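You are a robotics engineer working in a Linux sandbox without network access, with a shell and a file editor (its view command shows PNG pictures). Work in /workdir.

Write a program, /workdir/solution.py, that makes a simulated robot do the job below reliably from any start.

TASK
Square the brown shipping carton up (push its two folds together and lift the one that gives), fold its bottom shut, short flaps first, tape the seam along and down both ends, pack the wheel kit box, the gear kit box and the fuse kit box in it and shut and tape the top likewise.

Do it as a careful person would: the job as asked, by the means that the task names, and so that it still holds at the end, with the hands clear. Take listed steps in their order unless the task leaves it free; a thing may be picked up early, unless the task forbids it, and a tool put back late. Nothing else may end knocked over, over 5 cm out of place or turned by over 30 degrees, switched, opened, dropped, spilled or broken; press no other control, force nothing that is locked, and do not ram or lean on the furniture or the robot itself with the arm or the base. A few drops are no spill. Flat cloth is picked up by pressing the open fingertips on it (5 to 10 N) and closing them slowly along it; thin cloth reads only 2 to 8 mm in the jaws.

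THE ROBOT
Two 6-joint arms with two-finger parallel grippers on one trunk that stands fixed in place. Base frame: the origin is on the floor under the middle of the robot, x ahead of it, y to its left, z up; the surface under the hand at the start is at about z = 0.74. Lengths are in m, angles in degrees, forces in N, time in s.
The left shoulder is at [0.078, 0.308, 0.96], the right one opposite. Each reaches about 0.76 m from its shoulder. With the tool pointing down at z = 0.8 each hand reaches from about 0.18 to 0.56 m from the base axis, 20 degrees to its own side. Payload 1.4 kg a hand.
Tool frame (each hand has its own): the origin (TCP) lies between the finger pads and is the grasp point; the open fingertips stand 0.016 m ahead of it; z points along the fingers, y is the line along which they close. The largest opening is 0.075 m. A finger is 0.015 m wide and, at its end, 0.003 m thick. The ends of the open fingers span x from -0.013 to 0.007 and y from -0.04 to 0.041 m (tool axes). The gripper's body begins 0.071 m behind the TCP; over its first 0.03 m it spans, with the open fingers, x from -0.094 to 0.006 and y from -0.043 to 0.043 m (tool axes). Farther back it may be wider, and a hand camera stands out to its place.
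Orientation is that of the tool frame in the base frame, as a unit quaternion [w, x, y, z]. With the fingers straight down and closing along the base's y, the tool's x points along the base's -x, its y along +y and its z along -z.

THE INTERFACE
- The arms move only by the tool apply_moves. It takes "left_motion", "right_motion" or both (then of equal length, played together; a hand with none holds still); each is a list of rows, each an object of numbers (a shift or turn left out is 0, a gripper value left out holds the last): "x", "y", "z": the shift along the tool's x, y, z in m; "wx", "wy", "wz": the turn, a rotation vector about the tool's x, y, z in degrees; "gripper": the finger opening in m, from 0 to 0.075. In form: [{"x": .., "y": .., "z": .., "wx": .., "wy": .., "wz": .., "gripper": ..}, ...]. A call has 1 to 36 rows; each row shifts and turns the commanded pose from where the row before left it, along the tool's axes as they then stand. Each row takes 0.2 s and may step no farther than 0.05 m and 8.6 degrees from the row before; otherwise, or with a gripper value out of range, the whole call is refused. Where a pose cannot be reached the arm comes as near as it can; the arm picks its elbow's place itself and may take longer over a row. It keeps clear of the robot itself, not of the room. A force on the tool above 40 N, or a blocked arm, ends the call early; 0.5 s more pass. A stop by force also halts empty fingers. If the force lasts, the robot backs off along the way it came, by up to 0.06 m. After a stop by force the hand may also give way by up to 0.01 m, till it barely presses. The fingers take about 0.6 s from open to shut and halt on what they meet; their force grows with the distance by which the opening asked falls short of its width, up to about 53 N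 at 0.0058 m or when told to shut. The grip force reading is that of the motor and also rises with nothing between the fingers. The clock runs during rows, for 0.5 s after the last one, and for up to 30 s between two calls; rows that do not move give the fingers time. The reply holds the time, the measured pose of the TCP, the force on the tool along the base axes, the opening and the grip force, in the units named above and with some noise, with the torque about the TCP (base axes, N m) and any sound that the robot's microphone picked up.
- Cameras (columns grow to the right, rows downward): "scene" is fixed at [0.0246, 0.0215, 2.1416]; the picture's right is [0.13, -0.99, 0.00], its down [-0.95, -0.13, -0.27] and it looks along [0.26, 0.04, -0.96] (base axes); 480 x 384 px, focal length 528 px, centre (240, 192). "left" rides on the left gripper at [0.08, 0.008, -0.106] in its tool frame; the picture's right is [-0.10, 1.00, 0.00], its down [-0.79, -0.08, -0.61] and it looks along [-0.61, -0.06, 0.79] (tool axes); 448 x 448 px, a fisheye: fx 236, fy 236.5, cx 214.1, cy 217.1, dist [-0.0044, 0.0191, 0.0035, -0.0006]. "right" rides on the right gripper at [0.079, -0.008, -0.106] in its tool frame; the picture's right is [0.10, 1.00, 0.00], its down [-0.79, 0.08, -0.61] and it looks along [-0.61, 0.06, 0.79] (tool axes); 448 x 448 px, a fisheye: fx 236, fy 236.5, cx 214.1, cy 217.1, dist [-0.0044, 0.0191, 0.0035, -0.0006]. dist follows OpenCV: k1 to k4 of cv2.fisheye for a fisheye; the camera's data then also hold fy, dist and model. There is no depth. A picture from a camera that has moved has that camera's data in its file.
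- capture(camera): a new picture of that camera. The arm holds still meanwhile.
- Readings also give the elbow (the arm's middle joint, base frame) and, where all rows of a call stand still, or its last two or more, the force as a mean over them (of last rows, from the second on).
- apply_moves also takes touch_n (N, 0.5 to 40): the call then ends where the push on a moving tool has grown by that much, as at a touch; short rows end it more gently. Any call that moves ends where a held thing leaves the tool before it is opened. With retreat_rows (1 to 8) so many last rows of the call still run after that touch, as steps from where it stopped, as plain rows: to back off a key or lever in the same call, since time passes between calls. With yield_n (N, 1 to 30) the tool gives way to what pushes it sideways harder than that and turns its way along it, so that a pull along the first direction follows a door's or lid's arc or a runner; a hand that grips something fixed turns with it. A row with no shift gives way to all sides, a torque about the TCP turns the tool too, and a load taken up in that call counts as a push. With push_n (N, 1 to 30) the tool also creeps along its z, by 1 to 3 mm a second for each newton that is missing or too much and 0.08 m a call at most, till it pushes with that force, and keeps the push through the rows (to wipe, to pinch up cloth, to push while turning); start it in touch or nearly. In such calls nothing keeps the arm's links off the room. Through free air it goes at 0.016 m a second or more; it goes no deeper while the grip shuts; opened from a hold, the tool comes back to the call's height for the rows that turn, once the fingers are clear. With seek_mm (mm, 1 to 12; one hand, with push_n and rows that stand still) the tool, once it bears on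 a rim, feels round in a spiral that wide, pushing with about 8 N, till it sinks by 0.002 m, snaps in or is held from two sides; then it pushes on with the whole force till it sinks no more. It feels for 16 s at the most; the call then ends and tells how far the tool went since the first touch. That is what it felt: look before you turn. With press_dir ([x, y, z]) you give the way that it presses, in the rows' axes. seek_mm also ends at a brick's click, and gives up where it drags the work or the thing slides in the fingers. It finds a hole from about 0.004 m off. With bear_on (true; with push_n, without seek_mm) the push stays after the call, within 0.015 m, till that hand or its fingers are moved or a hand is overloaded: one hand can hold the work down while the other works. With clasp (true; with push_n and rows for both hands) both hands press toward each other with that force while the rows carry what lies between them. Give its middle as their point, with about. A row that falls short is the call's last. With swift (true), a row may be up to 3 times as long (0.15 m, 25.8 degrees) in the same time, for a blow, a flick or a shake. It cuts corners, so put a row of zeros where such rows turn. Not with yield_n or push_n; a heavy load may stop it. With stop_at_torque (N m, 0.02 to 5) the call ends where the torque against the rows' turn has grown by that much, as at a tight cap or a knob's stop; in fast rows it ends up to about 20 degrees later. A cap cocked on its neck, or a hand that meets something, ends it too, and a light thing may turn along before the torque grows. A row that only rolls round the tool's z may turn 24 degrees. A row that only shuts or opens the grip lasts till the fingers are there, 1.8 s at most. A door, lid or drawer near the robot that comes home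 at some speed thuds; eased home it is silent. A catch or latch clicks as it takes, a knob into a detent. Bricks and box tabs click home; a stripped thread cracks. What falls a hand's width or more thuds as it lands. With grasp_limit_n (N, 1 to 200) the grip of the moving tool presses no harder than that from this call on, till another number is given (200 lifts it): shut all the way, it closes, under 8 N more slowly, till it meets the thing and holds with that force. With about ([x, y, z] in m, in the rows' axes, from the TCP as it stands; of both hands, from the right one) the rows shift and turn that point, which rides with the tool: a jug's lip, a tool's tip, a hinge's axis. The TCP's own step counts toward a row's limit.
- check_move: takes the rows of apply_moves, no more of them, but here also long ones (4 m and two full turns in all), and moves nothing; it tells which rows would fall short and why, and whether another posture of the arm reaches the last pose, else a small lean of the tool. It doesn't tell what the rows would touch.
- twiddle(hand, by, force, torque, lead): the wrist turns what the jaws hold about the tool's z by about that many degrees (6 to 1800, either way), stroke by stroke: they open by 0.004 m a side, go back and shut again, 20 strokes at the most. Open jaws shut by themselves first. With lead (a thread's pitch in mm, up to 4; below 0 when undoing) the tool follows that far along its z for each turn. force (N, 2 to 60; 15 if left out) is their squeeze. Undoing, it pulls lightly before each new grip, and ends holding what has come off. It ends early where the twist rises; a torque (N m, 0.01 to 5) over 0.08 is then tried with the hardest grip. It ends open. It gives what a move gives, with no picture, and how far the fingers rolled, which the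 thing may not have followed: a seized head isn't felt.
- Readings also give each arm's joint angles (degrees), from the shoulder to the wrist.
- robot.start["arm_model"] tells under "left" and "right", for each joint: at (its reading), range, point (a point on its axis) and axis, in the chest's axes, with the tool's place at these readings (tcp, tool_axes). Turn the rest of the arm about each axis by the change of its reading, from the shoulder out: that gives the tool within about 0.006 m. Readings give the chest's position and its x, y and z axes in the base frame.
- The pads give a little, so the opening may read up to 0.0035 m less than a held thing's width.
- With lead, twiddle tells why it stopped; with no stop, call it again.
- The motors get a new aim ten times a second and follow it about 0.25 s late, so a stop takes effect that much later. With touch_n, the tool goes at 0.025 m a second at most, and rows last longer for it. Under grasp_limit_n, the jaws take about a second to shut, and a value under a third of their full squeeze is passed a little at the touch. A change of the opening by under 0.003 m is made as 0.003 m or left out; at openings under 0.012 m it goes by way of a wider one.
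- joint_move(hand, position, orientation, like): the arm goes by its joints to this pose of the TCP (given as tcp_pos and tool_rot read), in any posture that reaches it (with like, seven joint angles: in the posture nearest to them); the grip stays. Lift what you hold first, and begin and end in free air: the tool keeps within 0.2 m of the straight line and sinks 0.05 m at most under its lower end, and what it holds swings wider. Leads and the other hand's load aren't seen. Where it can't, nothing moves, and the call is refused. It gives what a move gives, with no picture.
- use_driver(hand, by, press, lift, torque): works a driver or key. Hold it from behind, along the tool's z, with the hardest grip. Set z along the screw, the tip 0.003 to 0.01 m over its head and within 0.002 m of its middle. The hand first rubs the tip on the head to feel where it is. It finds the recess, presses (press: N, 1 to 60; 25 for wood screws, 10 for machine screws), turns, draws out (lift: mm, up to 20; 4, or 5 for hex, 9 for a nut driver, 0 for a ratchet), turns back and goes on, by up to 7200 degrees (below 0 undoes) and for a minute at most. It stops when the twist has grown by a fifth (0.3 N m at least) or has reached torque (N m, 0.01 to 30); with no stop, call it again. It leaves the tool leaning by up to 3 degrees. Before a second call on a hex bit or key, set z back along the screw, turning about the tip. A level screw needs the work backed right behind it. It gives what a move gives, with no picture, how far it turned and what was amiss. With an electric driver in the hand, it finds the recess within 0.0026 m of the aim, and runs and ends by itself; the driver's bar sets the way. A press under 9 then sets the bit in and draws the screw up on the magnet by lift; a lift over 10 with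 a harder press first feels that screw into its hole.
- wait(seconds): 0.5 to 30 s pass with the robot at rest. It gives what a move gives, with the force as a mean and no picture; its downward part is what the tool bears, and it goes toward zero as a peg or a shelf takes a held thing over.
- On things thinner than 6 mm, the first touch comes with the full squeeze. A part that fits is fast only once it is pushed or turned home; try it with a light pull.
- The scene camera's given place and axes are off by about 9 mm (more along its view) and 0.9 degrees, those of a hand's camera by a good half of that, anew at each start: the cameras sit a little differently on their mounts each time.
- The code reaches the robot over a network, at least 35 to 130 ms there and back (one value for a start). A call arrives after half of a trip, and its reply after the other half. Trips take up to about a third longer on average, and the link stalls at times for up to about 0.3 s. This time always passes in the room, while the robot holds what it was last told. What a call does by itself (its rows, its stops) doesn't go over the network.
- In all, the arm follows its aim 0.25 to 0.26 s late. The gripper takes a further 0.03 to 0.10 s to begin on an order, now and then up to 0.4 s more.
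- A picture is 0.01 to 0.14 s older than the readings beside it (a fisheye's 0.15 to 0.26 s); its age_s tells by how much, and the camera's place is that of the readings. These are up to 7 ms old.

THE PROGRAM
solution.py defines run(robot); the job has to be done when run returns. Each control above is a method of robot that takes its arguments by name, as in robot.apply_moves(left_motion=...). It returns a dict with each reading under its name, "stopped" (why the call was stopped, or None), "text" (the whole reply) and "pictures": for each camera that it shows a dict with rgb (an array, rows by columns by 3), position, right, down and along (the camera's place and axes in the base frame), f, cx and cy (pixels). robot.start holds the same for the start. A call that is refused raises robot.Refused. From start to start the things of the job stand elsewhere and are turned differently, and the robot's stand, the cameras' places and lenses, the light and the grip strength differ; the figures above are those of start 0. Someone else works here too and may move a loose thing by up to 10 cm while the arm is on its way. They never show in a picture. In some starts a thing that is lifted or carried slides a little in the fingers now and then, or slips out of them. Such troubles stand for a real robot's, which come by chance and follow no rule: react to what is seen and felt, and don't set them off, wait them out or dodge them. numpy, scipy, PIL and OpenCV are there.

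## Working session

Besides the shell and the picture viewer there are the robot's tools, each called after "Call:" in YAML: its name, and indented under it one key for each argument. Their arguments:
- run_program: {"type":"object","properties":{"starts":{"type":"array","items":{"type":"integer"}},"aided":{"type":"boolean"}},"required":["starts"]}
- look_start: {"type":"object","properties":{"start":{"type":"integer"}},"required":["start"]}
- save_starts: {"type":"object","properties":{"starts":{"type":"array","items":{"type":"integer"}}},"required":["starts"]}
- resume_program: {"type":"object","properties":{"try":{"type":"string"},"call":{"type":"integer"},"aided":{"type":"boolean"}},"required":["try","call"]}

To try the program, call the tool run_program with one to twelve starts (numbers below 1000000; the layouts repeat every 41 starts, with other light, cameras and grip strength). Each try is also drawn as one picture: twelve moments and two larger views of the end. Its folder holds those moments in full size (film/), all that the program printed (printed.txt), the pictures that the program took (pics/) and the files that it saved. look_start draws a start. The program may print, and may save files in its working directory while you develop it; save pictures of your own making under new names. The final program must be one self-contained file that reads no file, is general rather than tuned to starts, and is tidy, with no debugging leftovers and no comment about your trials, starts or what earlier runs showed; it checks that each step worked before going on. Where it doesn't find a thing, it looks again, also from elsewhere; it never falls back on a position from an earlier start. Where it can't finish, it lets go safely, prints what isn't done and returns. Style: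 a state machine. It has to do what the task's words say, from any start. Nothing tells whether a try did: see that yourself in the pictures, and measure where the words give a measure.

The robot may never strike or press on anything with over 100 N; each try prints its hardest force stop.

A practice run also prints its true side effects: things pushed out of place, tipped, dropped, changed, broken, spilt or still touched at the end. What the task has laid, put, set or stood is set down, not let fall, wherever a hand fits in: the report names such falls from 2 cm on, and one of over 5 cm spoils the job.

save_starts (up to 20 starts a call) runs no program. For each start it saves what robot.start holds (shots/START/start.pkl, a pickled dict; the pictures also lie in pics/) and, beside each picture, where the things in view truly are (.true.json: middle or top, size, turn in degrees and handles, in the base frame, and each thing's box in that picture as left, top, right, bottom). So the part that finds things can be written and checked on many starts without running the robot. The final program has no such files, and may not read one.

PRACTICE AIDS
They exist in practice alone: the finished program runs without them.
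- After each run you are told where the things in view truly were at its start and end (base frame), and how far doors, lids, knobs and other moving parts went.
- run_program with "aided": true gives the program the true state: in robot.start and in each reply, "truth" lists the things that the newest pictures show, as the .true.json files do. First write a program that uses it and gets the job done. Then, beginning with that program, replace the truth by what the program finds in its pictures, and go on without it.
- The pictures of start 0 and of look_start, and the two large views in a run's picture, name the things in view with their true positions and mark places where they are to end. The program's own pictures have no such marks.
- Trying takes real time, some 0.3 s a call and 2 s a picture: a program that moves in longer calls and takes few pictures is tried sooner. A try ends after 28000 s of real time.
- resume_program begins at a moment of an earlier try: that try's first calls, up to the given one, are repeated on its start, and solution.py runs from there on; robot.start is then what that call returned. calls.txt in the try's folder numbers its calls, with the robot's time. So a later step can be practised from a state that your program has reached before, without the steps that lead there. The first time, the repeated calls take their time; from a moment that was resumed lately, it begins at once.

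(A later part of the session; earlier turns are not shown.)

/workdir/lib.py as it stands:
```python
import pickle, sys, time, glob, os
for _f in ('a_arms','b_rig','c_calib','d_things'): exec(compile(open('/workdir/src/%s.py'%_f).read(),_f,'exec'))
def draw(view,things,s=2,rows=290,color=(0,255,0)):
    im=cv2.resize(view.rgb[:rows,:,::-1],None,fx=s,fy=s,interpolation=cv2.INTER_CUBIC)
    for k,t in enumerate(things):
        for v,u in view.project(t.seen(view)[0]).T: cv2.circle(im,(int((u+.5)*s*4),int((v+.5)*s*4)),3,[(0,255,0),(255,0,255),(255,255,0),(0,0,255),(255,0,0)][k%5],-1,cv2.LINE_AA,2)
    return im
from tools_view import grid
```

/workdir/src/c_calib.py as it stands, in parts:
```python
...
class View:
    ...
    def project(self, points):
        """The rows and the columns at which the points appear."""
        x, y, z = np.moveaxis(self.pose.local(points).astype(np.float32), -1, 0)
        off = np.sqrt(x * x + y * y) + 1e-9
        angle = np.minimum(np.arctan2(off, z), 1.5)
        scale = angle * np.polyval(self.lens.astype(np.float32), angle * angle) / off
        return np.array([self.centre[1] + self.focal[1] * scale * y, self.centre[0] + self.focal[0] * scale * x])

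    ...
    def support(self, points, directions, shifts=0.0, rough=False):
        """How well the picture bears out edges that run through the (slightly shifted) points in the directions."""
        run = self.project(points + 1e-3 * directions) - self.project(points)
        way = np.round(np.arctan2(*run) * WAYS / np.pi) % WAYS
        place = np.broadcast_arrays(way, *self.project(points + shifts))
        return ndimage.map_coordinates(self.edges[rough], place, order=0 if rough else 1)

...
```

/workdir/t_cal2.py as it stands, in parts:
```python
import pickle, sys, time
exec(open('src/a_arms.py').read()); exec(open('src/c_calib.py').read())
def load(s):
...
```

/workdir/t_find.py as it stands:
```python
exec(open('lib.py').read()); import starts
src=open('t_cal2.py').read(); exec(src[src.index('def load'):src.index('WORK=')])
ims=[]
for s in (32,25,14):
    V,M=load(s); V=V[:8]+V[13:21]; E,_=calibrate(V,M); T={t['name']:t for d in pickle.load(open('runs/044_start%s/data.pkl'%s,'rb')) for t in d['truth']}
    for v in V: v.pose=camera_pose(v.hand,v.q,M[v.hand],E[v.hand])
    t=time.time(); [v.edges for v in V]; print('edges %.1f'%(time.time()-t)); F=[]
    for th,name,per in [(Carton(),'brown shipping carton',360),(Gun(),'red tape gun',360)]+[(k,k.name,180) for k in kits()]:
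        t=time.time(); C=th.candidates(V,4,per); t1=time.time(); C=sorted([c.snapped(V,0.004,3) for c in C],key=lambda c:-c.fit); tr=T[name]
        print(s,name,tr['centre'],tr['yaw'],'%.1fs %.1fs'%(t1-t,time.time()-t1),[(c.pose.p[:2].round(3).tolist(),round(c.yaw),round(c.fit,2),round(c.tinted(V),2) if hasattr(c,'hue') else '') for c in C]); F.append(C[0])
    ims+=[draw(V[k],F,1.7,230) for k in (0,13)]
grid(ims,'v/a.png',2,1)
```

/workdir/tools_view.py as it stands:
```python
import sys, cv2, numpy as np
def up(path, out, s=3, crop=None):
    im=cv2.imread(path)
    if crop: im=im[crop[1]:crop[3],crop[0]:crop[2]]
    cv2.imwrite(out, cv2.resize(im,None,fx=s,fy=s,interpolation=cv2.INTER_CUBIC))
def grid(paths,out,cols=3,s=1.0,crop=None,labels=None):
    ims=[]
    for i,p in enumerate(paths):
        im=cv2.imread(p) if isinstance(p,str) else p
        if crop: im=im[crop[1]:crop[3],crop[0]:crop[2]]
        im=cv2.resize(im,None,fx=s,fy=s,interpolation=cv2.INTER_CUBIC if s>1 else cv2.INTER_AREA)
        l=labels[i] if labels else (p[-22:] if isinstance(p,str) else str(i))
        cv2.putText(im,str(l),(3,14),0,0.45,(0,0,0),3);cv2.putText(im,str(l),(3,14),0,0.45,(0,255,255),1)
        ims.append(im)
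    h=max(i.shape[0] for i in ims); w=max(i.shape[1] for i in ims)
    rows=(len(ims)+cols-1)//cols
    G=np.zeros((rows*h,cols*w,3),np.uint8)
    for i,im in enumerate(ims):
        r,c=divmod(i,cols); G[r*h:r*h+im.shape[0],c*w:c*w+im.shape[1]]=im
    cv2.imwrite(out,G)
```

```bash
cd /workdir && python3 - <<'E'
s=open('src/c_calib.py').read()
s=s.replace("""        run = self.project(points + 1e-3 * directions) - self.project(points)
""","""        points, directions = np.broadcast_arrays(points, directions)
        run = self.project(points + 1e-3 * directions) - self.project(points)
""")
open('src/c_calib.py','w').write(s)
E
time python3 t_find.py; cat t_cal2.py | head -30
```

```text
edges 6.5
32 brown shipping carton [0.425, -0.16, 0.742] -90.0 2.2s 1.0s [([0.418, -0.235], 89, np.float64(0.36), ''), ([0.416, -0.383], -90, np.float64(0.28), ''), ([0.344, -0.235], 90, np.float64(0.22), ''), ([0.418, -0.165], -90, np.float64(0.18), '')]
32 red tape gun [0.43, -0.52, 0.769] 10.0 1.5s 0.6s [([0.422, -0.518], 12, np.float64(0.47), ''), ([0.419, -0.51], -1, np.float64(0.41), ''), ([0.419, -0.497], -22, np.float64(0.38), ''), ([0.491, -0.514], 147, np.float64(0.36), '')]
32 wheel kit box [0.425, 0.185, 0.765] -90.0 0.5s 0.6s [([0.423, 0.185], 89, np.float64(0.47), np.float64(0.75)), ([0.517, 0.184], 90, np.float64(0.4), np.float64(0.0)), ([0.472, 0.185], 92, np.float64(0.22), np.float64(0.21)), ([0.376, 0.184], 94, np.float64(0.16), np.float64(0.32))]
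32 gear kit box [0.517, 0.185, 0.768] -90.0 0.5s 0.6s [([0.514, 0.184], 89, np.float64(0.5), np.float64(0.74)), ([0.42, 0.181], 89, np.float64(0.37), np.float64(0.03)), ([0.466, 0.185], 92, np.float64(0.24), np.float64(0.4)), ([0.372, 0.19], 91, np.float64(0.18), np.float64(0.1))]
32 fuse kit box [0.337, 0.185, 0.762] -90.0 0.5s 0.5s [([0.335, 0.187], 89, np.float64(0.42), np.float64(0.39)), ([0.521, 0.176], 87, np.float64(0.21), np.float64(0.0)), ([0.476, 0.192], 88, np.float64(0.2), np.float64(0.0)), ([0.524, 0.201], 84, np.float64(0.18), np.float64(0.0))]
edges 6.3
25 brown shipping carton [0.421, -0.17, 0.742] -84.0 1.8s 0.9s [([0.431, -0.243], 95, np.float64(0.36), ''), ([0.445, -0.392], -85, np.float64(0.29), ''), ([0.605, -0.225], 97, np.float64(0.22), ''), ([0.416, -0.093], 96, np.float64(0.16), '')]
25 red tape gun [0.548, -0.513, 0.769] 20.0 1.2s 0.5s [([0.551, -0.511], 22, np.float64(0.39), ''), ([0.547, -0.504], 11, np.float64(0.35), ''), ([0.544, -0.495], -4, np.float64(0.32), ''), ([0.617, -0.494], 159, np.float64(0.29), '')]
25 wheel kit box [0.475, 0.185, 0.765] -90.0 0.4s 0.5s [([0.48, 0.187], 90, np.float64(0.52), np.float64(0.68)), ([0.576, 0.19], 89, np.float64(0.47), np.float64(0.0)), ([0.529, 0.186], 91, np.float64(0.27), np.float64(0.2)), ([0.384, 0.179], 89, np.float64(0.19), np.float64(0.03))]
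25 gear kit box [0.567, 0.185, 0.768] -90.0 0.4s 0.5s [([0.571, 0.186], 90, np.float64(0.54), np.float64(0.87)), ([0.476, 0.182], 89, np.float64(0.35), np.float64(0.02)), ([0.522, 0.186], 91, np.float64(0.27), np.float64(0.5)), ([0.386, 0.161], 93, np.float64(0.15), np.float64(0.07))]
25 fuse kit box [0.387, 0.185, 0.762] -90.0 0.4s 0.4s [([0.392, 0.188], 89, np.float64(0.46), np.float64(0.47)), ([0.534, 0.193], 90, np.float64(0.23), np.float64(0.0)), ([0.578, 0.18], 91, np.float64(0.22), np.float64(0.0)), ([0.58, 0.203], 91, np.float64(0.21), np.float64(0.0))]
edges 5.7
14 brown shipping carton [0.462, -0.256, 0.742] -98.0 2.1s 1.0s [([0.451, -0.322], 83, np.float64(0.39), ''), ([0.434, -0.47], -97, np.float64(0.32), ''), ([0.461, -0.253], -97, np.float64(0.19), ''), ([0.474, -0.104], -95, np.float64(0.17), '')]
14 red tape gun [0.528, -0.621, 0.769] 11.0 1.3s 0.6s [([0.532, -0.587], -20, np.float64(0.25), ''), ([0.531, -0.589], -15, np.float64(0.25), ''), ([0.7, -0.098], -150, np.float64(0.13), ''), ([0.557, 0.11], -170, np.float64(0.09), '')]
14 wheel kit box [0.475, 0.085, 0.765] -90.0 0.4s 0.6s [([0.558, 0.095], 91, np.float64(0.48), np.float64(0.0)), ([0.465, 0.093], 91, np.float64(0.48), np.float64(0.63)), ([0.511, 0.094], 91, np.float64(0.24), np.float64(0.12)), ([0.416, 0.092], 91, np.float64(0.13), np.float64(0.3))]
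14 gear kit box [0.567, 0.085, 0.768] -90.0 0.5s 0.6s [([0.555, 0.094], 91, np.float64(0.43), np.float64(0.76)), ([0.463, 0.089], 90, np.float64(0.3), np.float64(0.17)), ([0.505, 0.094], 92, np.float64(0.23), np.float64(0.44)), ([0.374, 0.088], 90, np.float64(0.14), np.float64(0.13))]
14 fuse kit box [0.387, 0.085, 0.762] -90.0 0.5s 0.5s [([0.378, 0.091], 91, np.float64(0.46), np.float64(0.53)), ([0.462, 0.085], 91, np.float64(0.26), np.float64(0.0)), ([0.516, 0.102], 91, np.float64(0.25), np.float64(0.0)), ([0.558, 0.084], 87, np.float64(0.25), np.float64(0.0))]
import pickle, sys, time
exec(open('src/a_arms.py').read()); exec(open('src/c_calib.py').read())
def load(s):
    D=pickle.load(open('runs/044_start%s/data.pkl'%s,'rb')); V=[]; prev={}; M={}
    for d in D[1:]:
        h=d['h']; rd=d['reading']; w,x,y,z=rd[h+'_tool_rot']; T=Pose(rd[h+'_tcp_pos'],Rotation.from_quat([x,y,z,w]).as_matrix()); p=d['pic']
        q=inverse(h,T)[0]; dq=np.sign(q-prev.get(h,q)); prev[h]=q
        if d['tag']!='p': continue
        M[h]=T.inverse()@Pose(p['position'],Rotation.from_matrix(np.c_[p['right'],p['down'],p['along']]).as_matrix())
        V.append(View(p,h,q-PLAY*dq+bending(h,q,np.zeros(6))[1]))
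    return V,M
WORK=dict(left=[Pose([0.42,0.0,0.77],down(0,0,-35)),Pose([0.4,-0.06,0.93],down(-50,42)),Pose([0.45,0.18,0.77],down(-90,0))],right=[Pose([0.42,-0.3,0.77],down()),Pose([0.36,-0.15,0.93],down(35,45)),Pose([0.42,-0.22,0.92],down(90,35))])
if __name__=='__main__':
  for s in (32,25,14):
    V,M=load(s); L=[v for v in V if v.hand=='left']; Rr=[v for v in V if v.hand=='right']
    for name,S in (('all',V),('first7',L[:7]+Rr[:7]),('last6',L[7:]+Rr[7:])):
        t=time.time(); E,share=calibrate(S,M)
        print(s,name,'%.0fs %.2f'%(time.time()-t,share),'slack',calibrate.slack[:,:3].std().round(2),*[(E[h][:6]).round(1) for h in HANDS],' tips',*[(1000*(forward(h,inverse(h,G)[0]+E[h][:6]).p-G.p)).round().astype(int) for h in HANDS for G in WORK[h][:2]])
real	0m47.552s
user	0m50.192s
sys	0m1.270s
```

View /workdir/v/a.png

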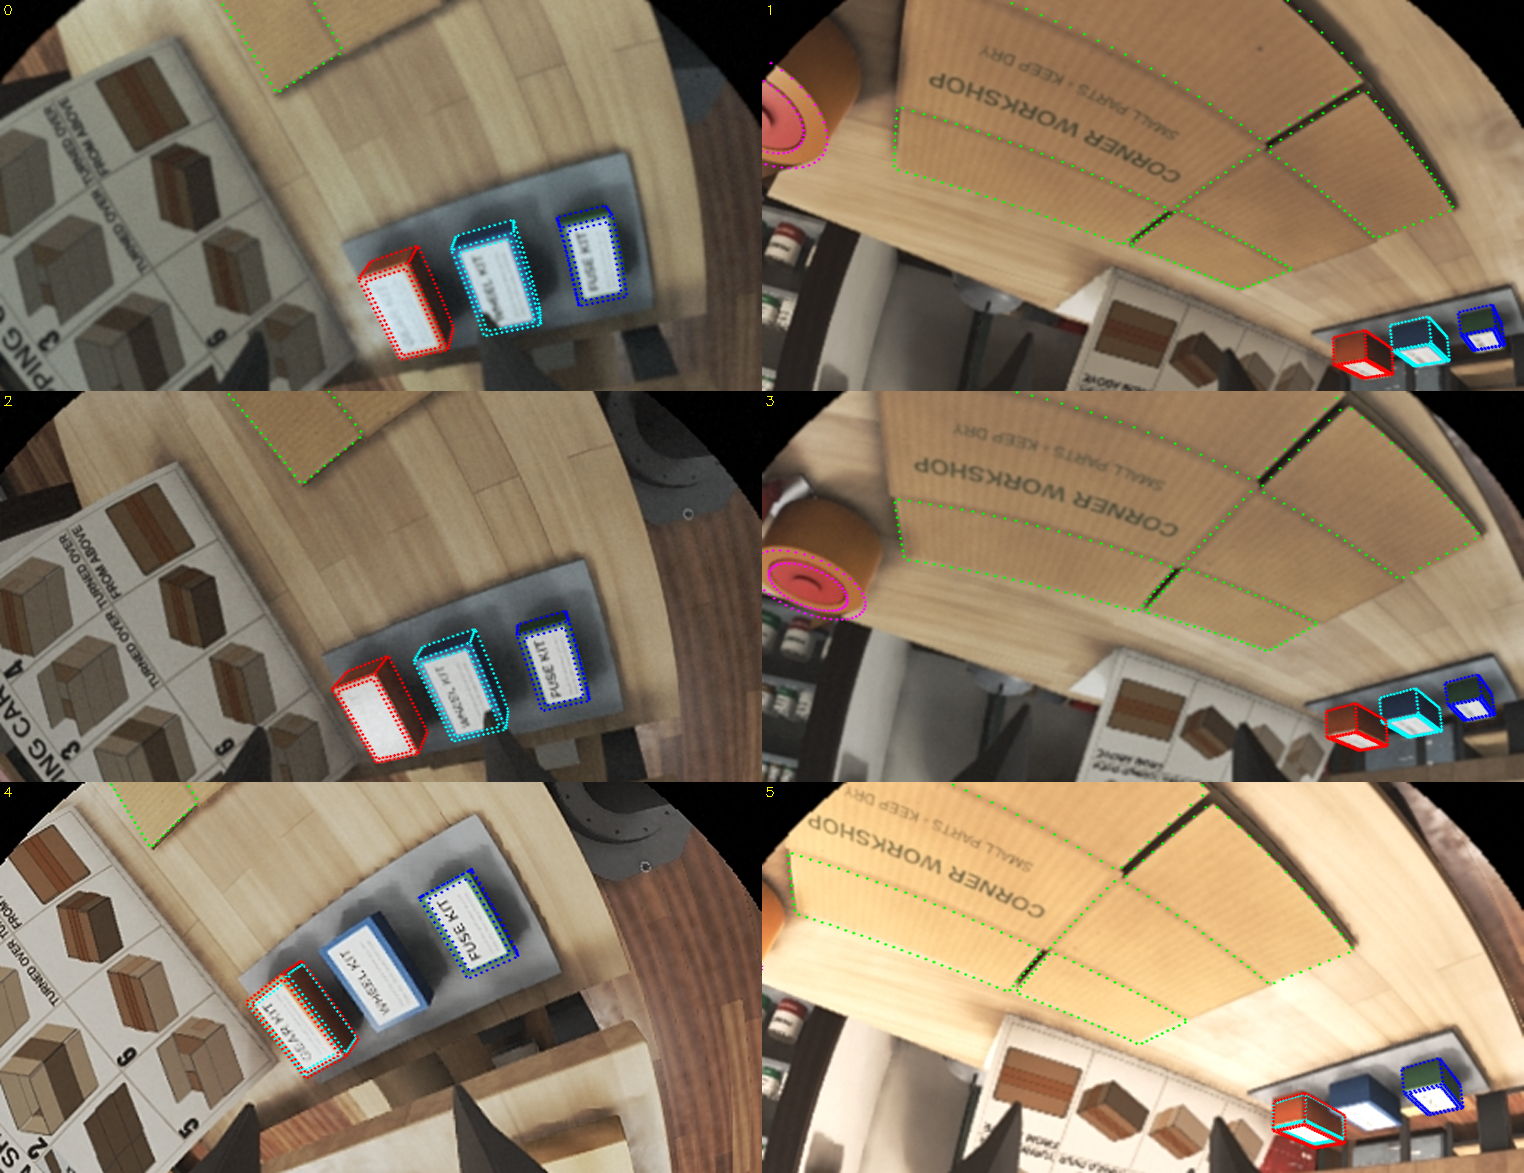

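```bash
cd /workdir && python3 - <<'E'
import pickle
D=pickle.load(open('runs/044_start32/data.pkl','rb'))
for t in D[0]['truth']:
    if any(k in t['name'] for k in ('carton','gun','kit')): print({k:v for k,v in t.items() if k!='box'})
print([t['name'] for t in D[0]['truth']])
E
ls runs/042_start32 runs/042_start32/pics | head -30; cat runs/042_start32/log.txt | tail -30; cat dry.py
```

```text
{'name': 'brown shipping carton', 'centre': [0.425, -0.16, 0.742], 'size': [0.22, 0.101, 0.004], 'yaw': -90.0, 'tilt': 0, 'foot_top_z': [0.74, 0.743]}
{'name': 'wheel kit box', 'centre': [0.425, 0.185, 0.765], 'size': [0.09, 0.055, 0.034], 'yaw': -90.0, 'tilt': 0, 'foot_top_z': [0.748, 0.782]}
{'name': 'brown shipping carton inside', 'top': [0.38, -0.16, 0.818], 'size': [0.208, 0.138], 'yaw': -90.0}
{'name': 'gear kit box', 'centre': [0.517, 0.185, 0.768], 'size': [0.095, 0.052, 0.04], 'yaw': -90.0, 'tilt': 0, 'foot_top_z': [0.748, 0.788]}
{'name': 'fuse kit box', 'centre': [0.337, 0.185, 0.762], 'size': [0.075, 0.045, 0.028], 'yaw': -90.0, 'tilt': 0, 'foot_top_z': [0.748, 0.776]}
{'name': 'red tape gun', 'centre': [0.43, -0.52, 0.769], 'size': [0.307, 0.125, 0.058], 'yaw': 10.0, 'tilt': 0, 'foot_top_z': [0.74, 0.798], 'handles': [[0.341, -0.553, 0.769]]}
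{'name': 'brown shipping carton back bottom flap', 'centre': [0.336, -0.31, 0.751], 'handles': [[0.306, -0.346, 0.751]], 'moves': 'turns', 'axis': [0.0, -1.0, 0.0], 'pivot': [0.374, -0.31, 0.751], 'now': 0.0, 'shut_open': [90.0, 0.0]}
{'name': 'brown shipping carton back wall', 'centre': [0.425, -0.31, 0.751], 'moves': 'turns', 'axis': [-1.0, 0.0, 0.0], 'pivot': [0.425, -0.42, 0.749], 'now': 178.0, 'shut_open': [90.0, 0.0]}
{'name': 'brown shipping carton back top flap', 'centre': [0.514, -0.31, 0.751], 'handles': [[0.544, -0.31, 0.751]], 'moves': 'turns', 'axis': [0.0, 1.0, 0.0], 'pivot': [0.476, -0.31, 0.751], 'now': 0.0, 'shut_open': [90.0, 0.0]}
{'name': 'heat gun switch', 'centre': [0.66, 0.58, 0.9], 'handles': [[0.65, 0.58, 0.903]], 'moves': 'turns', 'axis': [0.0, -1.0, 0.0], 'pivot': [0.66, 0.58, 0.898], 'now': -7.0, 'shut_open': [-7.0, 7.0]}
['brown shipping carton', 'wheel kit box', 'brown shipping carton inside', 'gear kit box', 'fuse kit box', 'oak board', 'sanding block', 'red tape gun', 'battery lead', 'battery lead', 'brown shipping carton back bottom flap', 'brown shipping carton back wall', 'wax tin', 'order board', 'brown shipping carton back top flap', 'heat gun switch']
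runs/042_start32:
calls.txt
ck_nearend.pkl
ck_taped.pkl
film
film.png
log.txt
pics
printed.txt
solution.py

runs/042_start32/pics:
226_left.json
226_left.png
227_right.json
227_right.png
228_scene.json
228_scene.png
#163 t302 r p[0.2193 0.0910 1.0509] e[0 -1 1] er[0.2 0.4 0.5] F[1 -7 -4] g21.8 q[90 5 121 -16 149 -44] 
     roller s0.132 v0.001 z0.060 E30 tiltroll0.2  []
#164 t303 r p[0.2199 0.0917 1.0303] e[-0 2 5] er[0.8 -0.0 0.4] F[-1 1 -1] g21.8 q[90 8 124 -23 150 -44] 
     roller s0.133 v0.003 z0.039 E31 tiltroll-0.6  []
   >> ['heard: rip']
#165 t305 r p[0.2283 0.0816 1.0213] e[3 -4 -4] er[-1.8 -0.3 -0.6] F[-4 12 -5] g21.8 q[89 7 126 -23 149 -45] 
     roller s0.115 v-0.005 z0.035 E29 tiltroll1.1  []
   >> ['heard: rip']
#166 t306 r p[0.2288 0.0822 1.0078] e[3 -3 3] er[-0.9 -1.0 -0.5] F[-7 3 -0] g21.8 q[89 9 129 -30 149 -46] 
     roller s0.116 v-0.001 z0.021 E29 tiltroll-0.1  []
   >> ['heard: rip']
#167 t308 r p[0.2286 0.0831 0.9823] e[3 -2 2] er[-0.9 -1.1 -0.6] F[-6 4 -0] g21.8 q[89 13 131 -36 150 -46] 
     roller s0.116 v-0.001 z-0.004 E29 tiltroll-0.1  []
   >> ['heard: snap']
#168 t313 r p[0.2794 0.0353 1.0394] e[2 0 6] er[0.6 -1.0 0.1] F[-4 4 -8] g21.8 q[73 -11 132 -12 127 -23] 
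     roller s0.121 v0.005 z-0.004 E57 tiltroll-1.1  []
#169 t315 r p[0.2442 0.0658 1.0386] e[-0 -1 -2] er[-0.1 0.2 0.4] F[1 -7 -6] g21.8 q[81 -5 126 -7 134 -20] 
     roller s0.163 v-0.001 z-0.002 E55 tiltroll0.2  []
#170 t317 r p[0.2455 0.0669 1.1683] e[1 -0 7] er[2.3 0.0 -0.1] F[1 -5 -7] g21.8 q[81 -7 99 19 134 -20] 
#171 t321 r p[0.3745 -0.3611 1.1761] e[2 -7 -5] er[-0.1 1.1 -2.0] F[0 3 -10] g21.8 q[-34 -19 99 52 28 -69] 
#172 t326 r p[0.3791 -0.4192 1.0679] e[-2 3 0] er[-3.3 -2.4 4.3] F[-2 3 -5] g21.8 q[-41 -2 99 53 45 5] 
#173 t332 r p[0.3855 -0.5516 0.9147] e[-3 1 -4] er[-0.0 0.5 0.7] F[-2 5 -4] g21.8 q[-50 22 99 52 72 111] 
#174 t334 r p[0.3891 -0.5598 0.7694] e[1 -7 0] er[-1.2 -0.3 -1.0] F[-0 -0 4] g21.8 q[-51 39 111 22 72 112] 
#176 t338 r p[0.3897 -0.5590 0.9154] e[1 -7 -4] er[-0.8 0.0 -1.0] F[0 1 -2] g59.7 q[-50 22 98 51 72 113] 
#177 t345 l p[0.4204 -0.0096 0.9846] e[-3 -3 -4] er[0.3 0.9 -0.2] F[0 0 -4] g74.9 q[28 22 91 28 53 12] 
#177 t345 r p[0.3993 -0.4188 0.9963] e[-1 1 -4] er[0.9 0.7 -1.4] F[0 1 -3] g74.9 q[-24 14 85 70 68 -60] 
#178 t348 l p[0.3339 -0.0189 0.9532] e[-0 0 -3] er[0.5 -0.2 -0.2] F[4 -6 1] g74.9 q[50 15 96 40 93 5] 
#178 t348 r p[0.5118 -0.2273 0.9377] e[4 1 2] er[0.1 -1.4 0.5] F[-9 1 -2] g74.9 q[2 36 68 68 56 -78] 
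        
== checkpoint taped call 182
"""dry run of solution.py on a robot that does as told"""
import sys, runpy, pickle, numpy as np, os
from scipy.spatial.transform import Rotation as R
import core
class Robot:
    class Refused(Exception): pass
    def __init__(s): s.start=pickle.load(open('/workdir/shots/32/start.pkl','rb')); s.t=0
    def __getattr__(s,n):
        def f(**k):
            r=dict(s.start); r['text']=''; r['stopped']=None; r['truth']=[]; r['pictures']={c:None for c in ('left','right','scene')}
            s.t+=0.5+0.2*max([len(v) for v in k.values() if isinstance(v,list)]+[0]); r['time']=s.t
            return r
        return f
os.chdir('/tmp'); m=runpy.run_path('/workdir/solution.py'); G=m['run'].__globals__
def show(g,hands):
    for h in hands:
        q,mg=core.inverse(h,g.sent[h].p,g.sent[h].R); print('#%d'%g.robot.n,h[0],np.round(g.goal[h].p,3),np.round(q),'m%.0f'%mg)
G['show']=show; G['gunlog']=lambda *a:None
m['run'](Robot())
```

```bash
cd /workdir && python3 - <<'E'
from tools_view import *
import pickle
ims=[]
for s in (32,25,14):
    D=pickle.load(open('runs/044_start%s/data.pkl'%s,'rb'))
    for d in D[1:]:
        if d['h']=='right' and d['tag']=='p': ims.append(d['pic']['rgb'][:300,:,::-1])
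grid(ims[:13],'v/a.png',4,0.8)
E
```

```text
(no output)
```

View /workdir/v/a.png

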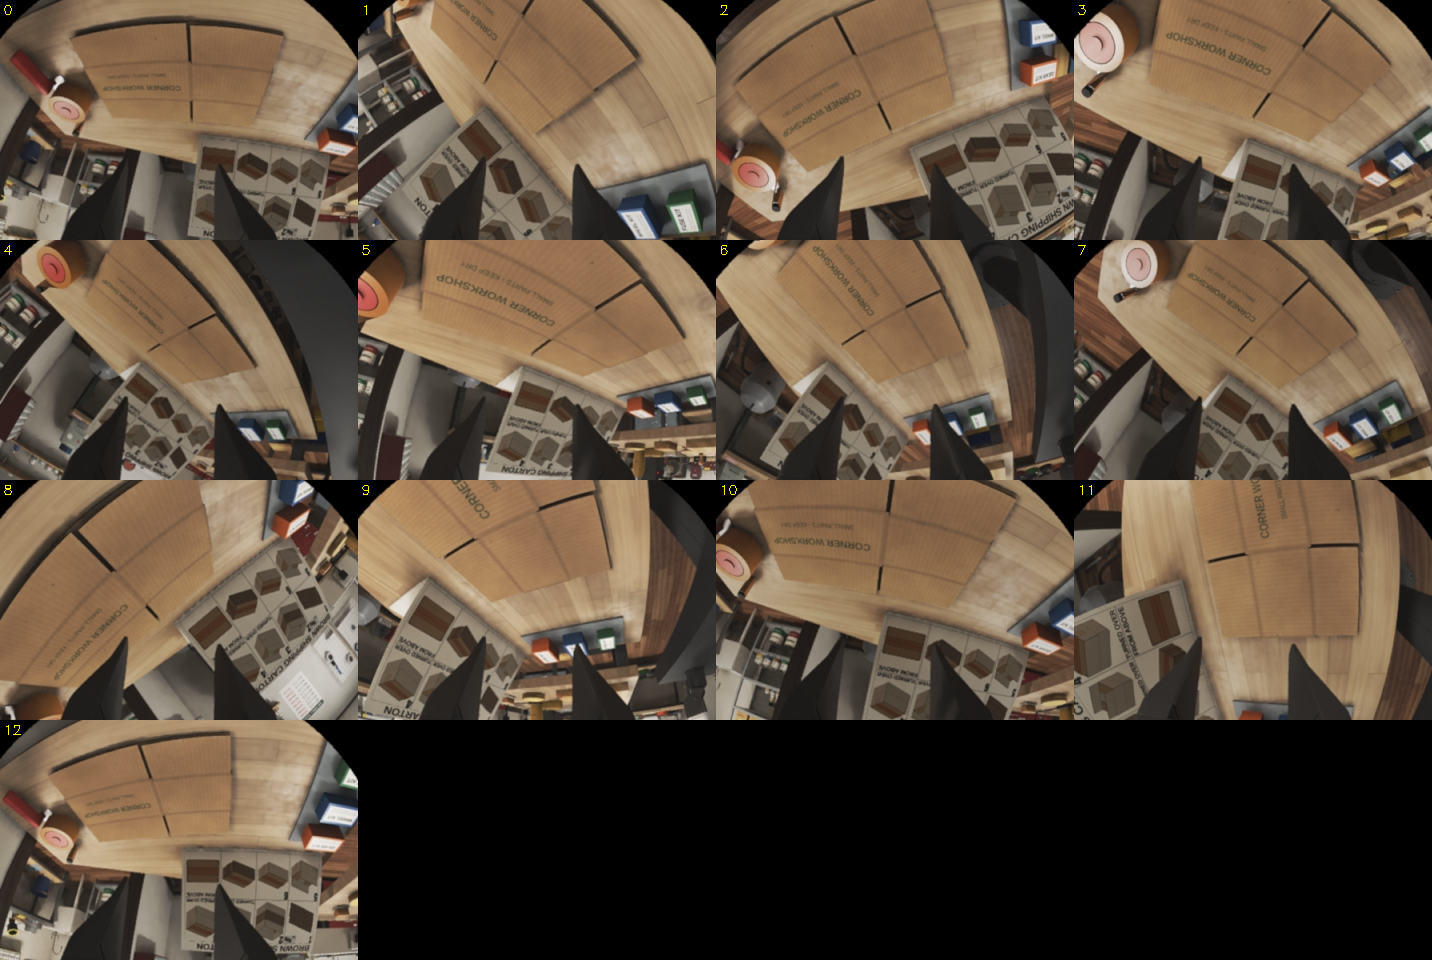

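```bash
cd /workdir && cat lib1.py; cat exp/e16.py; cat t_clasp.py | head -40; ls runs
```

```text
def find(rep, name):
    for t in rep.get('truth', []):
        if t['name'] == name: return t
def settle(g, h, p, R, n=2, tol=0.0015):
    for _ in range(n):
        q, S = g.pose(h)
        if np.linalg.norm(q - p) < tol and np.linalg.norm(rotvec(R @ S.T)) < 0.8: break
        g.go(**{h: (g.cmd[h][0] + 0.8 * (p - q), Rot.from_rotvec(0.8 * Rot.from_matrix(R @ S.T).as_rotvec()).as_matrix() @ g.cmd[h][1])})
def jgo(g, h, p, R, step=0.04, turn=7, grip=None):
    """joint-space interpolation"""
    q0, _ = ik(h, *g.cmd[h]); q1, m = ik(h, p, R)
    if m < 0: log('!! out of range', h, f1(q1), m)
    n = 1
    while True:
        path = [fk(h, q0 + (q1 - q0) * k / n) for k in range(1, n)] + [(np.asarray(p, float), R)]
        pp = [g.cmd[h]] + path
        if all(np.linalg.norm(a[0] - b[0]) <= step and np.linalg.norm(rotvec(a[1].T @ b[1])) <= turn for a, b in zip(pp, pp[1:])): break
        n += 1
    return g.play({h: path}, {h: grip})
CAM = {'left': (np.array([0.08, 0.008, -0.106]), np.array([-0.61, -0.06, 0.79])), 'right': (np.array([0.079, -0.008, -0.106]), np.array([-0.61, 0.06, 0.79]))}
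def aim(h, target, dist, R, uv=(0, -0.45)):
    """TCP place so that the camera sees target at distance dist, uv radians off its axis"""
    c, a = CAM[h]; dn = np.array([-0.79, 0.0, -0.61]); rt = np.cross(dn, a)
    d = unit(a + math.tan(uv[0]) * rt + math.tan(uv[1]) * dn)
    return np.asarray(target) - R @ (c + d * dist)
def gun_pose(roller, pull, elev, grip=(0.2125, -0.0335, 0.0), pitch=0, flip=False):
    u = rot(Z, pull) @ X; e = math.radians(elev)
    xg = -math.cos(e) * u - math.sin(e) * Z; yg = -math.sin(e) * u + math.cos(e) * Z
    G = np.column_stack([xg, yg, np.cross(xg, yg)])
    return np.asarray(roller, float) - G @ np.array(grip), G @ (down(180, -pitch) if flip else down(0, pitch))
def gun_path(g, h, keys, pull, gp, step=0.01, turn=4, **kw):
    """keys: list of (roller, elev); first is the present one"""
    path = []
    for (r0, e0), (r1, e1) in zip(keys, keys[1:]):
        n = max(1, math.ceil(np.linalg.norm(r1 - r0) / step), math.ceil(abs(e1 - e0) / turn))
        path += [gun_pose(r0 + (r1 - r0) * k / n, pull, e0 + (e1 - e0) * k / n, *gp) for k in range(1, n + 1)]
    m = min(ik(h, *p)[1] for p in path)
    if m < 0: log('!! margin', m)
    return g.play({h: path}, **kw)
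KP = np.array([70, 68, 65, 13, 12, 10.])
def ff(h, p, R, loads):
    """command pose which settles at (p, R) under loads [(point, force on the tool)]"""
    q, m = ik(h, p, R); w = np.zeros(6)
    if m < 0: raise ValueError('reach %s %s %s %.0f' % (h, f3(p), f1(q), m))
    for pt, f in loads: w += np.r_[f, np.cross(pt - p, f)]
    return fk(h, q - np.degrees(jac(h, q).T @ w / KP))
def gun_cmd(h, roller, pull, elev, gp, force, roll=0):
    p, R = gun_pose(roller, pull, elev, *gp)
    u = rot(Z, pull) @ X; S = rot(u, roll); p = roller + S @ (p - roller); R = S @ R
    com, _ = gun_pose(roller, pull, elev, (0.125, -0.05, 0))
    return ff(h, p, R, [(com, np.array([0, 0, -4.3])), (roller, np.asarray(force, float))])
def gun_keys(g, h, keys, pull, gp, step=0.01, turn=4, **kw):
    """keys: list of (roller, elev, force, roll); first is the present one"""
    path = []
    for a, b in zip(keys, keys[1:]):
        n = max(1, math.ceil(np.linalg.norm(b[0] - a[0]) / step), math.ceil(abs(b[1] - a[1]) / turn), math.ceil(np.linalg.norm(b[2] - a[2]) / 1.5))
        for k in range(1, n + 1):
            r, e, f, ro = [x + (y - x) * k / n for x, y in zip(a, b)]
            path.append(gun_cmd(h, r, pull, e, gp, f, ro))
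    m = min(ik(h, *p)[1] for p in path)
    if m < 0: log('!! margin', m)
    return g.play({h: path}, **kw)
def tip_cmd(h, tip, R, force=(0, 0, 0)):
    """command so that the closed fingertips rest at tip with this force ON the tool"""
    p = np.asarray(tip, float) - 0.016 * R[:, 2]
    return ff(h, p, R, [(np.asarray(tip, float), np.asarray(force, float))])
def walls(rep):
    c = find(rep, 'brown shipping carton'); out = []
    if c: out.append('C %s y%s t%s' % (c['centre'], c['yaw'], c['tilt']))
    for t in rep.get('truth', []):
        if 'carton' in t['name'] and 'now' in t:
            w = t['name'].split()[3:]
            out.append('%s%s=%.1f' % (w[0][0].upper() if w[0] != 'back' else 'B', w[1][0], t['now']))
    log('      ', ' '.join(sorted(out)))
def pt_cmd(h, pt, R, local, force=(0, 0, 0)):
    """command so that the tool point `local` rests at pt with this force ON the tool"""
    pt = np.asarray(pt, float)
    return ff(h, pt - R @ np.asarray(local, float), R, [(pt, np.asarray(force, float))])
def wall(rep):
    for t in rep.get('truth', []):
        if 'carton' in t['name'] and t['name'].endswith('wall'): return 180 - t['now'] if 'back' in t['name'] else t['now']
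def clasp(h, c, yaw, pitch, lean, gap=0.0, F=0.0, load=0.0):
    s = 1 if h == 'left' else -1; n = s * (rot(Z, yaw) @ Y)
    return pt_cmd(h, c + (0.115 + gap) * n, down(yaw, pitch, -s * lean), (-0.003, 0, 0.016), F * n - load * Z)
def clasp2(*a, **k):
    return dict(left=clasp('left', *a, **k), right=clasp('right', *a, **k))
def cstate(rep):
    T = {t['name'].replace('brown shipping carton', '').strip(): t for t in rep.get('truth', []) if 'carton' in t['name']}
    log('      ', ' '.join('%s%s' % (k.replace(' wall', ''), T[k]['centre']) for k in ('', 'back wall', 'left wall', 'right wall') if k in T))
def part(rep, name):
    return find(rep, ('brown shipping carton ' + name).strip())
def at(g, h, local):
    p, R = g.pose(h); return p + R @ np.asarray(local, float)
OTHER = dict(left='right', right='left')
def boxframe(rep):
    l, r = part(rep, 'left wall'), part(rep, 'right wall')
    l, r = np.array(l['centre']), np.array(r['centre'])
    return (l + r) / 2, unit((l - r) * [1, 1, 0])
def az(v): return math.degrees(math.atan2(v[1], v[0]))
SH = dict(left=np.array([0.06, 0.3, 0.96]), right=np.array([0.06, -0.3, 0.96]))
def facing(h, p, n, lean, tilt):
    """fingers lean toward -n, closing along the edge; tilted away from the shoulder along the edge"""
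    t = np.cross(Z, n); k = np.dot(unit((p - SH[h]) * [1, 1, 0]), t)
    return rot(n, tilt * k) @ down(az(-n), lean)
class Flap:
    def __init__(s, h, H, n, lean=35, tilt=14):
        s.h, s.H, s.n = h, H, n; s.R = facing(h, H, n, lean, tilt)
    def __call__(s, d, z, F=0.0, Fz=0.0):
        return pt_cmd(s.h, s.H + z * Z + (0.003 - d) * s.n, s.R, (-0.01, 0, 0.016), F * s.n + Fz * Z)
def chain(g, keys, step=0.008, turn=5, grips={}, **kw):
    """keys: list of {hand: pose}; one call through all"""
    hs = list(keys[0]); paths = {h: [] for h in hs}; cur = {h: g.cmd[h] for h in hs}
    for k in keys:
        n = max(max(math.ceil(np.linalg.norm(k[h][0] - cur[h][0]) / step), math.ceil(np.linalg.norm(rotvec(cur[h][1].T @ k[h][1])) / turn), 1) for h in hs)
        for h in hs:
            p0, R0 = cur[h]; w = Rot.from_matrix(R0.T @ k[h][1]).as_rotvec()
            paths[h] += [(p0 + (k[h][0] - p0) * i / n, R0 @ Rot.from_rotvec(w * i / n).as_matrix()) for i in range(1, n + 1)]
            cur[h] = k[h]
    for h in hs:
        m = min(ik(h, *p)[1] for p in paths[h])
        if m < 0: log('!! margin', h, round(m, 1))
    return g.play(paths, grips, **kw)
def crease(g, A, B, k=1.0, zb=0.0):
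    chain(g, [{A.h: A(-0.03, 0.062), B.h: B(-0.03, zb)}], step=0.02)
    K = [(0, 0.062, 1.5, 0), (0.02, 0.062, 4, 0), (0.04, 0.062, 7, 0), (0.05, 0.045, 4.5, 2), (0.06, 0.028, 3, 3), (0.06, 0.008, 1, 4)]
    chain(g, [{A.h: A(d, z, k * F, k * Fz), B.h: B(0, zb, k * F)} for d, z, F, Fz in K], step=0.01)
    walls(g.cap('scene'))
    chain(g, [{A.h: A(0.045, 0.05), B.h: B(0, zb)}, {A.h: A(-0.01, 0.07), B.h: B(-0.02, zb)}], step=0.02)
    r = g.cap('scene'); walls(r); return r

class Side(Flap):
    def __init__(s, h, H, n, along, pitch=45, roll=0):
        s.h, s.H, s.n = h, H, n; s.R = rot(np.cross(Z, n), roll) @ down(az(along), pitch)
    def __call__(s, d, z, F=0.0, Fz=0.0):
        return pt_cmd(s.h, s.H + z * Z + (0.006 - d) * s.n, s.R, (0, 0, 0.016), F * s.n + Fz * Z)
def run(robot):
    g = Rig(robot)
    c = np.array([0.437 - 0.025, -0.125, 0.818])
    g.go(**clasp2(c + 0.1 * Z, 0, 55, 38, 0.05), lg=0, rg=0)
    g.go(**clasp2(c, 0, 55, 38, 0.02))
    g.go(**clasp2(c, 0, 55, 38, 0.0, 6), step=0.008)
    r = g.cap('scene'); walls(r); cstate(r)
    for dz, pitch in ((0.04, 45), (0.08, 25), (0.105, 0), (0.105, -15)):
        g.go(**clasp2(c + dz * Z, 0, pitch, 38, 0.0, 6, 0.5), step=0.012, turn=4)
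        r = g.cap('scene'); walls(r); cstate(r)
    g.go(**clasp2(c + 0.07 * Z, 0, -15, 38, 0.0, 6, 0), step=0.008)
    r = g.cap('scene'); walls(r); cstate(r)
    g.go(**clasp2(c + 0.07 * Z, 0, -10, 38, 0.03), step=0.008)
    r = g.cap('scene'); walls(r); cstate(r)
from geo import *
import itertools
def clasp(h,c,yaw,pitch,lean):
    s=1 if h=='left' else -1
    R=down(yaw,pitch,-s*lean)
    return c+0.113*s*(rot(Z,yaw)@Y)-R@np.array([-0.003,0,0.016]),R
if __name__=='__main__':
  for yaw in (-15,0,15,30):
   for lean in (35,50):
    for z in (0.818,0.91):
      row=[]
      for W in WS:
        obs=room(W); c=np.array([W[0]-0.06,W[1]-0.31,z]); ok=[]
        for pitch in range(-60,100,5):
            if all((lambda P,q,m: m>2 and clear(P,obs)[0]>0.01)(*arm_pts(h,*clasp(h,c,yaw,pitch,lean),0)) for h in ('left','right')): ok.append(pitch)
        row.append('%d..%d'%(min(ok),max(ok)) if ok else '-')
      print(yaw,lean,z,' '.join('%8s'%r for r in row))
004_start4
005_start4
006_start4
007_start4
008_start4
009_start4
010_start4
011_start4
012_start4
013_start32
014_start32
015_start32
016_start32
017_start32
018_start32
019_start32
020_start32
021_start32
022_start32
023_start32
024_start32
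025_start32
026_start32
027_start32
028_start32
029_start32
030_start32
031_start32
032_start16
032_start25
032_start32
032_start7
033_start32
034_start32
035_start32
036_start32
037_start32
038_start32
039_start32
040_start32
041_start32
042_start32
043_start14
043_start25
043_start32
044_start14
044_start25
044_start32
```

```bash
cd /workdir && cat exp/e30.py exp/e33.py; head -60 runs/042_start32/log.txt | cut -c1-170
```

```text
def run(robot):
    g, (c, u) = rig(robot)
    def P(s, z): return c + s * u + z * Z
    top = 0.053 + 0.012; end = 0.111 + 0.012
    def look(cam='scene'): r = walls(cap(g, cam)); gunlog(g, r, c, u)
    def G(s, z, E, F=(0, 0, 0)): return dict(right=gun(P(s, z), u, E, F))
    g.move(G(-end, 0.005, 100, -4 * u), step=0.006)
    g.move(G(-end, 0.045, 95, -4 * u), G(-end, 0.07, 88, -1.5 * u), step=0.006); look()
    g.move(G(-0.10, 0.07, 80), G(-0.095, top, 78, 6 * Z), step=0.004, turn=4); look()
    g.move(G(-0.04, top, 75, 8 * Z), step=0.006); look()
    g.wait(0.5); save(g, 'ontop', (c, u))
    L = Fork(c, u, 0.055)
    g.move(dict(left=L(0.042, 0.03, w=0.07))); look()
    g.move(dict(left=L(-0.05, 0.05, w=0.0, roll=35)), grip=dict(left=0)); look()
    g.move(dict(left=L(0.012, 0.02, w=0.0, roll=35)), dict(left=L(0.012, 0.003, 0, 10, w=0.0, roll=35)), step=0.012); look()
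    g.move(G(0.04, top, 60, 8 * Z), step=0.006); look()
    g.move(G(0.10, top, 40, 8 * Z), step=0.006); look()
    g.wait(0.5); save(g, 'nearend', (c, u))
    g.move(G(end + 0.003, top, 25, 2 * Z), G(end + 0.003, 0.045, 15, 0 * Z), G(end, 0.04, 15, 4 * u), step=0.004, turn=4); look()
    g.move(G(end, 0.012, 15, 4 * u), step=0.006); look()
    g.move(G(end, 0.012, 25, 4 * u), G(end + 0.008, 0.005, 45, 4 * u), step=0.006, turn=4); look()
    g.move(G(end + 0.04, 0.0, 45), step=0.006); look()
    g.move(G(end + 0.04, 0.11, 45), step=0.02)
    g.move(dict(left=L(-0.03, 0.08, w=0.0, roll=20))); look(); look('left')
def run(robot):
    g, (c, u) = rig(robot)
    def P(s, z): return c + s * u + z * Z
    top = 0.053 + 0.012; end = 0.111 + 0.012
    def look(cam='scene'): r = walls(cap(g, cam)); gunlog(g, r, c, u)
    def G(s, z, E, F=(0, 0, 0)): return dict(right=gun(P(s, z), u, E, F))
    g.move(G(0.11, top, 35, 4 * Z), G(end + 0.015, top, 30), step=0.004, turn=4); look()
    for z in (0.045, 0.025, 0.0):
        g.move(G(end + 0.015, z, 30), step=0.005); look()
    g.move(G(end, 0.0, 30, 2.5 * u), step=0.004); look()
    g.move(G(end, 0.03, 30, 2.5 * u), step=0.004); look()
    g.move(G(end, -0.005, 30, 2.5 * u), step=0.004); look()
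    for E in (45, 55, 65):
        g.move(G(end, -0.005, E, 2.5 * u), step=0.006, turn=4); look()
    g.move(G(end + 0.04, 0.0, 55), step=0.006); look()
    g.move(G(end + 0.04, 0.12, 55), step=0.02)
    g.move(dict(right=gun([0.42, -0.4, 1.0], u, 60)), step=0.03)
    g.move(dict(left=g.goal['left'].free().shifted(0.06 * Z)))
    g.move(dict(left=Goal(c + 0.12 * u + 0.07 * Z, down(azimuth(-u), 35)))); look('left'); look()
   >> ['heard: rip']
#150 t268 r p[0.5543 -0.2342 1.0485] e[-2 -1 -4] er[0.8 1.3 0.0] F[10 -8 -2] g21.8 q[-7 18 92 14 38 -16] 
     roller s-0.117 v-0.003 z0.003 E101 tiltroll0.3  []
   >> ['heard: rip']
#151 t270 r p[0.5561 -0.2304 1.0939] e[-1 3 -3] er[0.6 0.7 0.3] F[0 -4 -10] g21.8 q[-6 18 82 24 38 -15] 
     roller s-0.118 v0.001 z0.048 E101 tiltroll0.0  []
#152 t274 r p[0.5243 -0.2033 1.1217] e[0 -1 -1] er[-0.2 0.3 -0.1] F[8 -2 1] g21.8 q[-2 8 87 24 44 -17] 
     roller s-0.095 v-0.002 z0.069 E95 tiltroll0.4  []
   >> ['heard: rip']
#153 t275 r p[0.5250 -0.2010 1.1155] e[2 -0 -2] er[0.1 0.6 0.1] F[5 -3 8] g21.8 q[-1 9 88 23 45 -16] 
     roller s-0.092 v0.000 z0.064 E96 tiltroll0.4  []
   >> ['heard: rip']
#154 t277 r p[0.5032 -0.1818 1.1204] e[1 -1 -1] er[0.2 -0.3 0.1] F[6 -2 7] g21.8 q[3 2 96 19 50 -18] 
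     roller s-0.081 v0.001 z0.064 E90 tiltroll-0.3  []
   >> ['heard: rip']
#155 t281 r p[0.4436 -0.1232 1.1228] e[6 -5 -0] er[-1.0 -1.4 -0.6] F[5 1 6] g21.8 q[20 -13 111 12 72 -24] 
     roller s-0.054 v0.002 z0.065 E73 tiltroll-0.3  []
#156 t284 l p[0.3785 -0.0617 0.9590] e[4 -4 2] er[-0.3 -1.3 0.8] F[-0 0 -3] g70.0 q[50 18 96 23 95 5] 
#157 t286 l p[0.4562 0.0266 0.9629] e[4 3 -3] er[1.4 -1.0 1.7] F[-7 1 -2] g0.0 q[22 25 90 27 52 6] 
#158 t289 l p[0.4126 -0.0039 0.9237] e[-11 3 -5] er[-0.4 2.4 -1.2] F[-2 5 23] g0.0 q[27 25 101 16 51 11] 
   >> ['heard: rip, rip, rip, rip, rip']
#159 t296 r p[0.2530 0.0555 1.0596] e[3 -6 -8] er[-1.9 -0.0 -1.2] F[1 -6 0] g21.8 q[84 -2 125 -12 144 -41] 
     roller s0.091 v-0.008 z0.060 E34 tiltroll1.3  []
== checkpoint nearend call 160
   >> ['heard: rip']
#161 t299 r p[0.2336 0.0740 1.0482] e[2 -6 -7] er[-1.2 0.2 -1.5] F[1 -6 -0] g21.8 q[88 3 123 -16 149 -44] 
     roller s0.108 v-0.009 z0.060 E29 tiltroll1.0  []
#162 t301 r p[0.2234 0.0853 1.0496] e[-1 -1 -5] er[0.0 0.8 0.1] F[1 -7 -5] g21.8 q[89 4 122 -16 149 -43] 
     roller s0.126 v-0.002 z0.058 E31 tiltroll0.5  []
#163 t302 r p[0.2193 0.0910 1.0509] e[0 -1 1] er[0.2 0.4 0.5] F[1 -7 -4] g21.8 q[90 5 121 -16 149 -44] 
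     roller s0.132 v0.001 z0.060 E30 tiltroll0.2  []
#164 t303 r p[0.2199 0.0917 1.0303] e[-0 2 5] er[0.8 -0.0 0.4] F[-1 1 -1] g21.8 q[90 8 124 -23 150 -44] 
     roller s0.133 v0.003 z0.039 E31 tiltroll-0.6  []
   >> ['heard: rip']
#165 t305 r p[0.2283 0.0816 1.0213] e[3 -4 -4] er[-1.8 -0.3 -0.6] F[-4 12 -5] g21.8 q[89 7 126 -23 149 -45] 
     roller s0.115 v-0.005 z0.035 E29 tiltroll1.1  []
   >> ['heard: rip']
#166 t306 r p[0.2288 0.0822 1.0078] e[3 -3 3] er[-0.9 -1.0 -0.5] F[-7 3 -0] g21.8 q[89 9 129 -30 149 -46] 
     roller s0.116 v-0.001 z0.021 E29 tiltroll-0.1  []
   >> ['heard: rip']
#167 t308 r p[0.2286 0.0831 0.9823] e[3 -2 2] er[-0.9 -1.1 -0.6] F[-6 4 -0] g21.8 q[89 13 131 -36 150 -46] 
     roller s0.116 v-0.001 z-0.004 E29 tiltroll-0.1  []
   >> ['heard: snap']
#168 t313 r p[0.2794 0.0353 1.0394] e[2 0 6] er[0.6 -1.0 0.1] F[-4 4 -8] g21.8 q[73 -11 132 -12 127 -23] 
     roller s0.121 v0.005 z-0.004 E57 tiltroll-1.1  []
#169 t315 r p[0.2442 0.0658 1.0386] e[-0 -1 -2] er[-0.1 0.2 0.4] F[1 -7 -6] g21.8 q[81 -5 126 -7 134 -20] 
     roller s0.163 v-0.001 z-0.002 E55 tiltroll0.2  []
#170 t317 r p[0.2455 0.0669 1.1683] e[1 -0 7] er[2.3 0.0 -0.1] F[1 -5 -7] g21.8 q[81 -7 99 19 134 -20] 
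#171 t321 r p[0.3745 -0.3611 1.1761] e[2 -7 -5] er[-0.1 1.1 -2.0] F[0 3 -10] g21.8 q[-34 -19 99 52 28 -69] 
#172 t326 r p[0.3791 -0.4192 1.0679] e[-2 3 0] er[-3.3 -2.4 4.3] F[-2 3 -5] g21.8 q[-41 -2 99 53 45 5] 
#173 t332 r p[0.3855 -0.5516 0.9147] e[-3 1 -4] er[-0.0 0.5 0.7] F[-2 5 -4] g21.8 q[-50 22 99 52 72 111] 
#174 t334 r p[0.3891 -0.5598 0.7694] e[1 -7 0] er[-1.2 -0.3 -1.0] F[-0 -0 4] g21.8 q[-51 39 111 22 72 112] 
#176 t338 r p[0.3897 -0.5590 0.9154] e[1 -7 -4] er[-0.8 0.0 -1.0] F[0 1 -2] g59.7 q[-50 22 98 51 72 113] 
#177 t345 l p[0.4204 -0.0096 0.9846] e[-3 -3 -4] er[0.3 0.9 -0.2] F[0 0 -4] g74.9 q[28 22 91 28 53 12] 
#177 t345 r p[0.3993 -0.4188 0.9963] e[-1 1 -4] er[0.9 0.7 -1.4] F[0 1 -3] g74.9 q[-24 14 85 70 68 -60] 
#178 t348 l p[0.3339 -0.0189 0.9532] e[-0 0 -3] er[0.5 -0.2 -0.2] F[4 -6 1] g74.9 q[50 15 96 40 93 5] 
#178 t348 r p[0.5118 -0.2273 0.9377] e[4 1 2] er[0.1 -1.4 0.5] F[-9 1 -2] g74.9 q[2 36 68 68 56 -78] 
        
== checkpoint taped call 182
```

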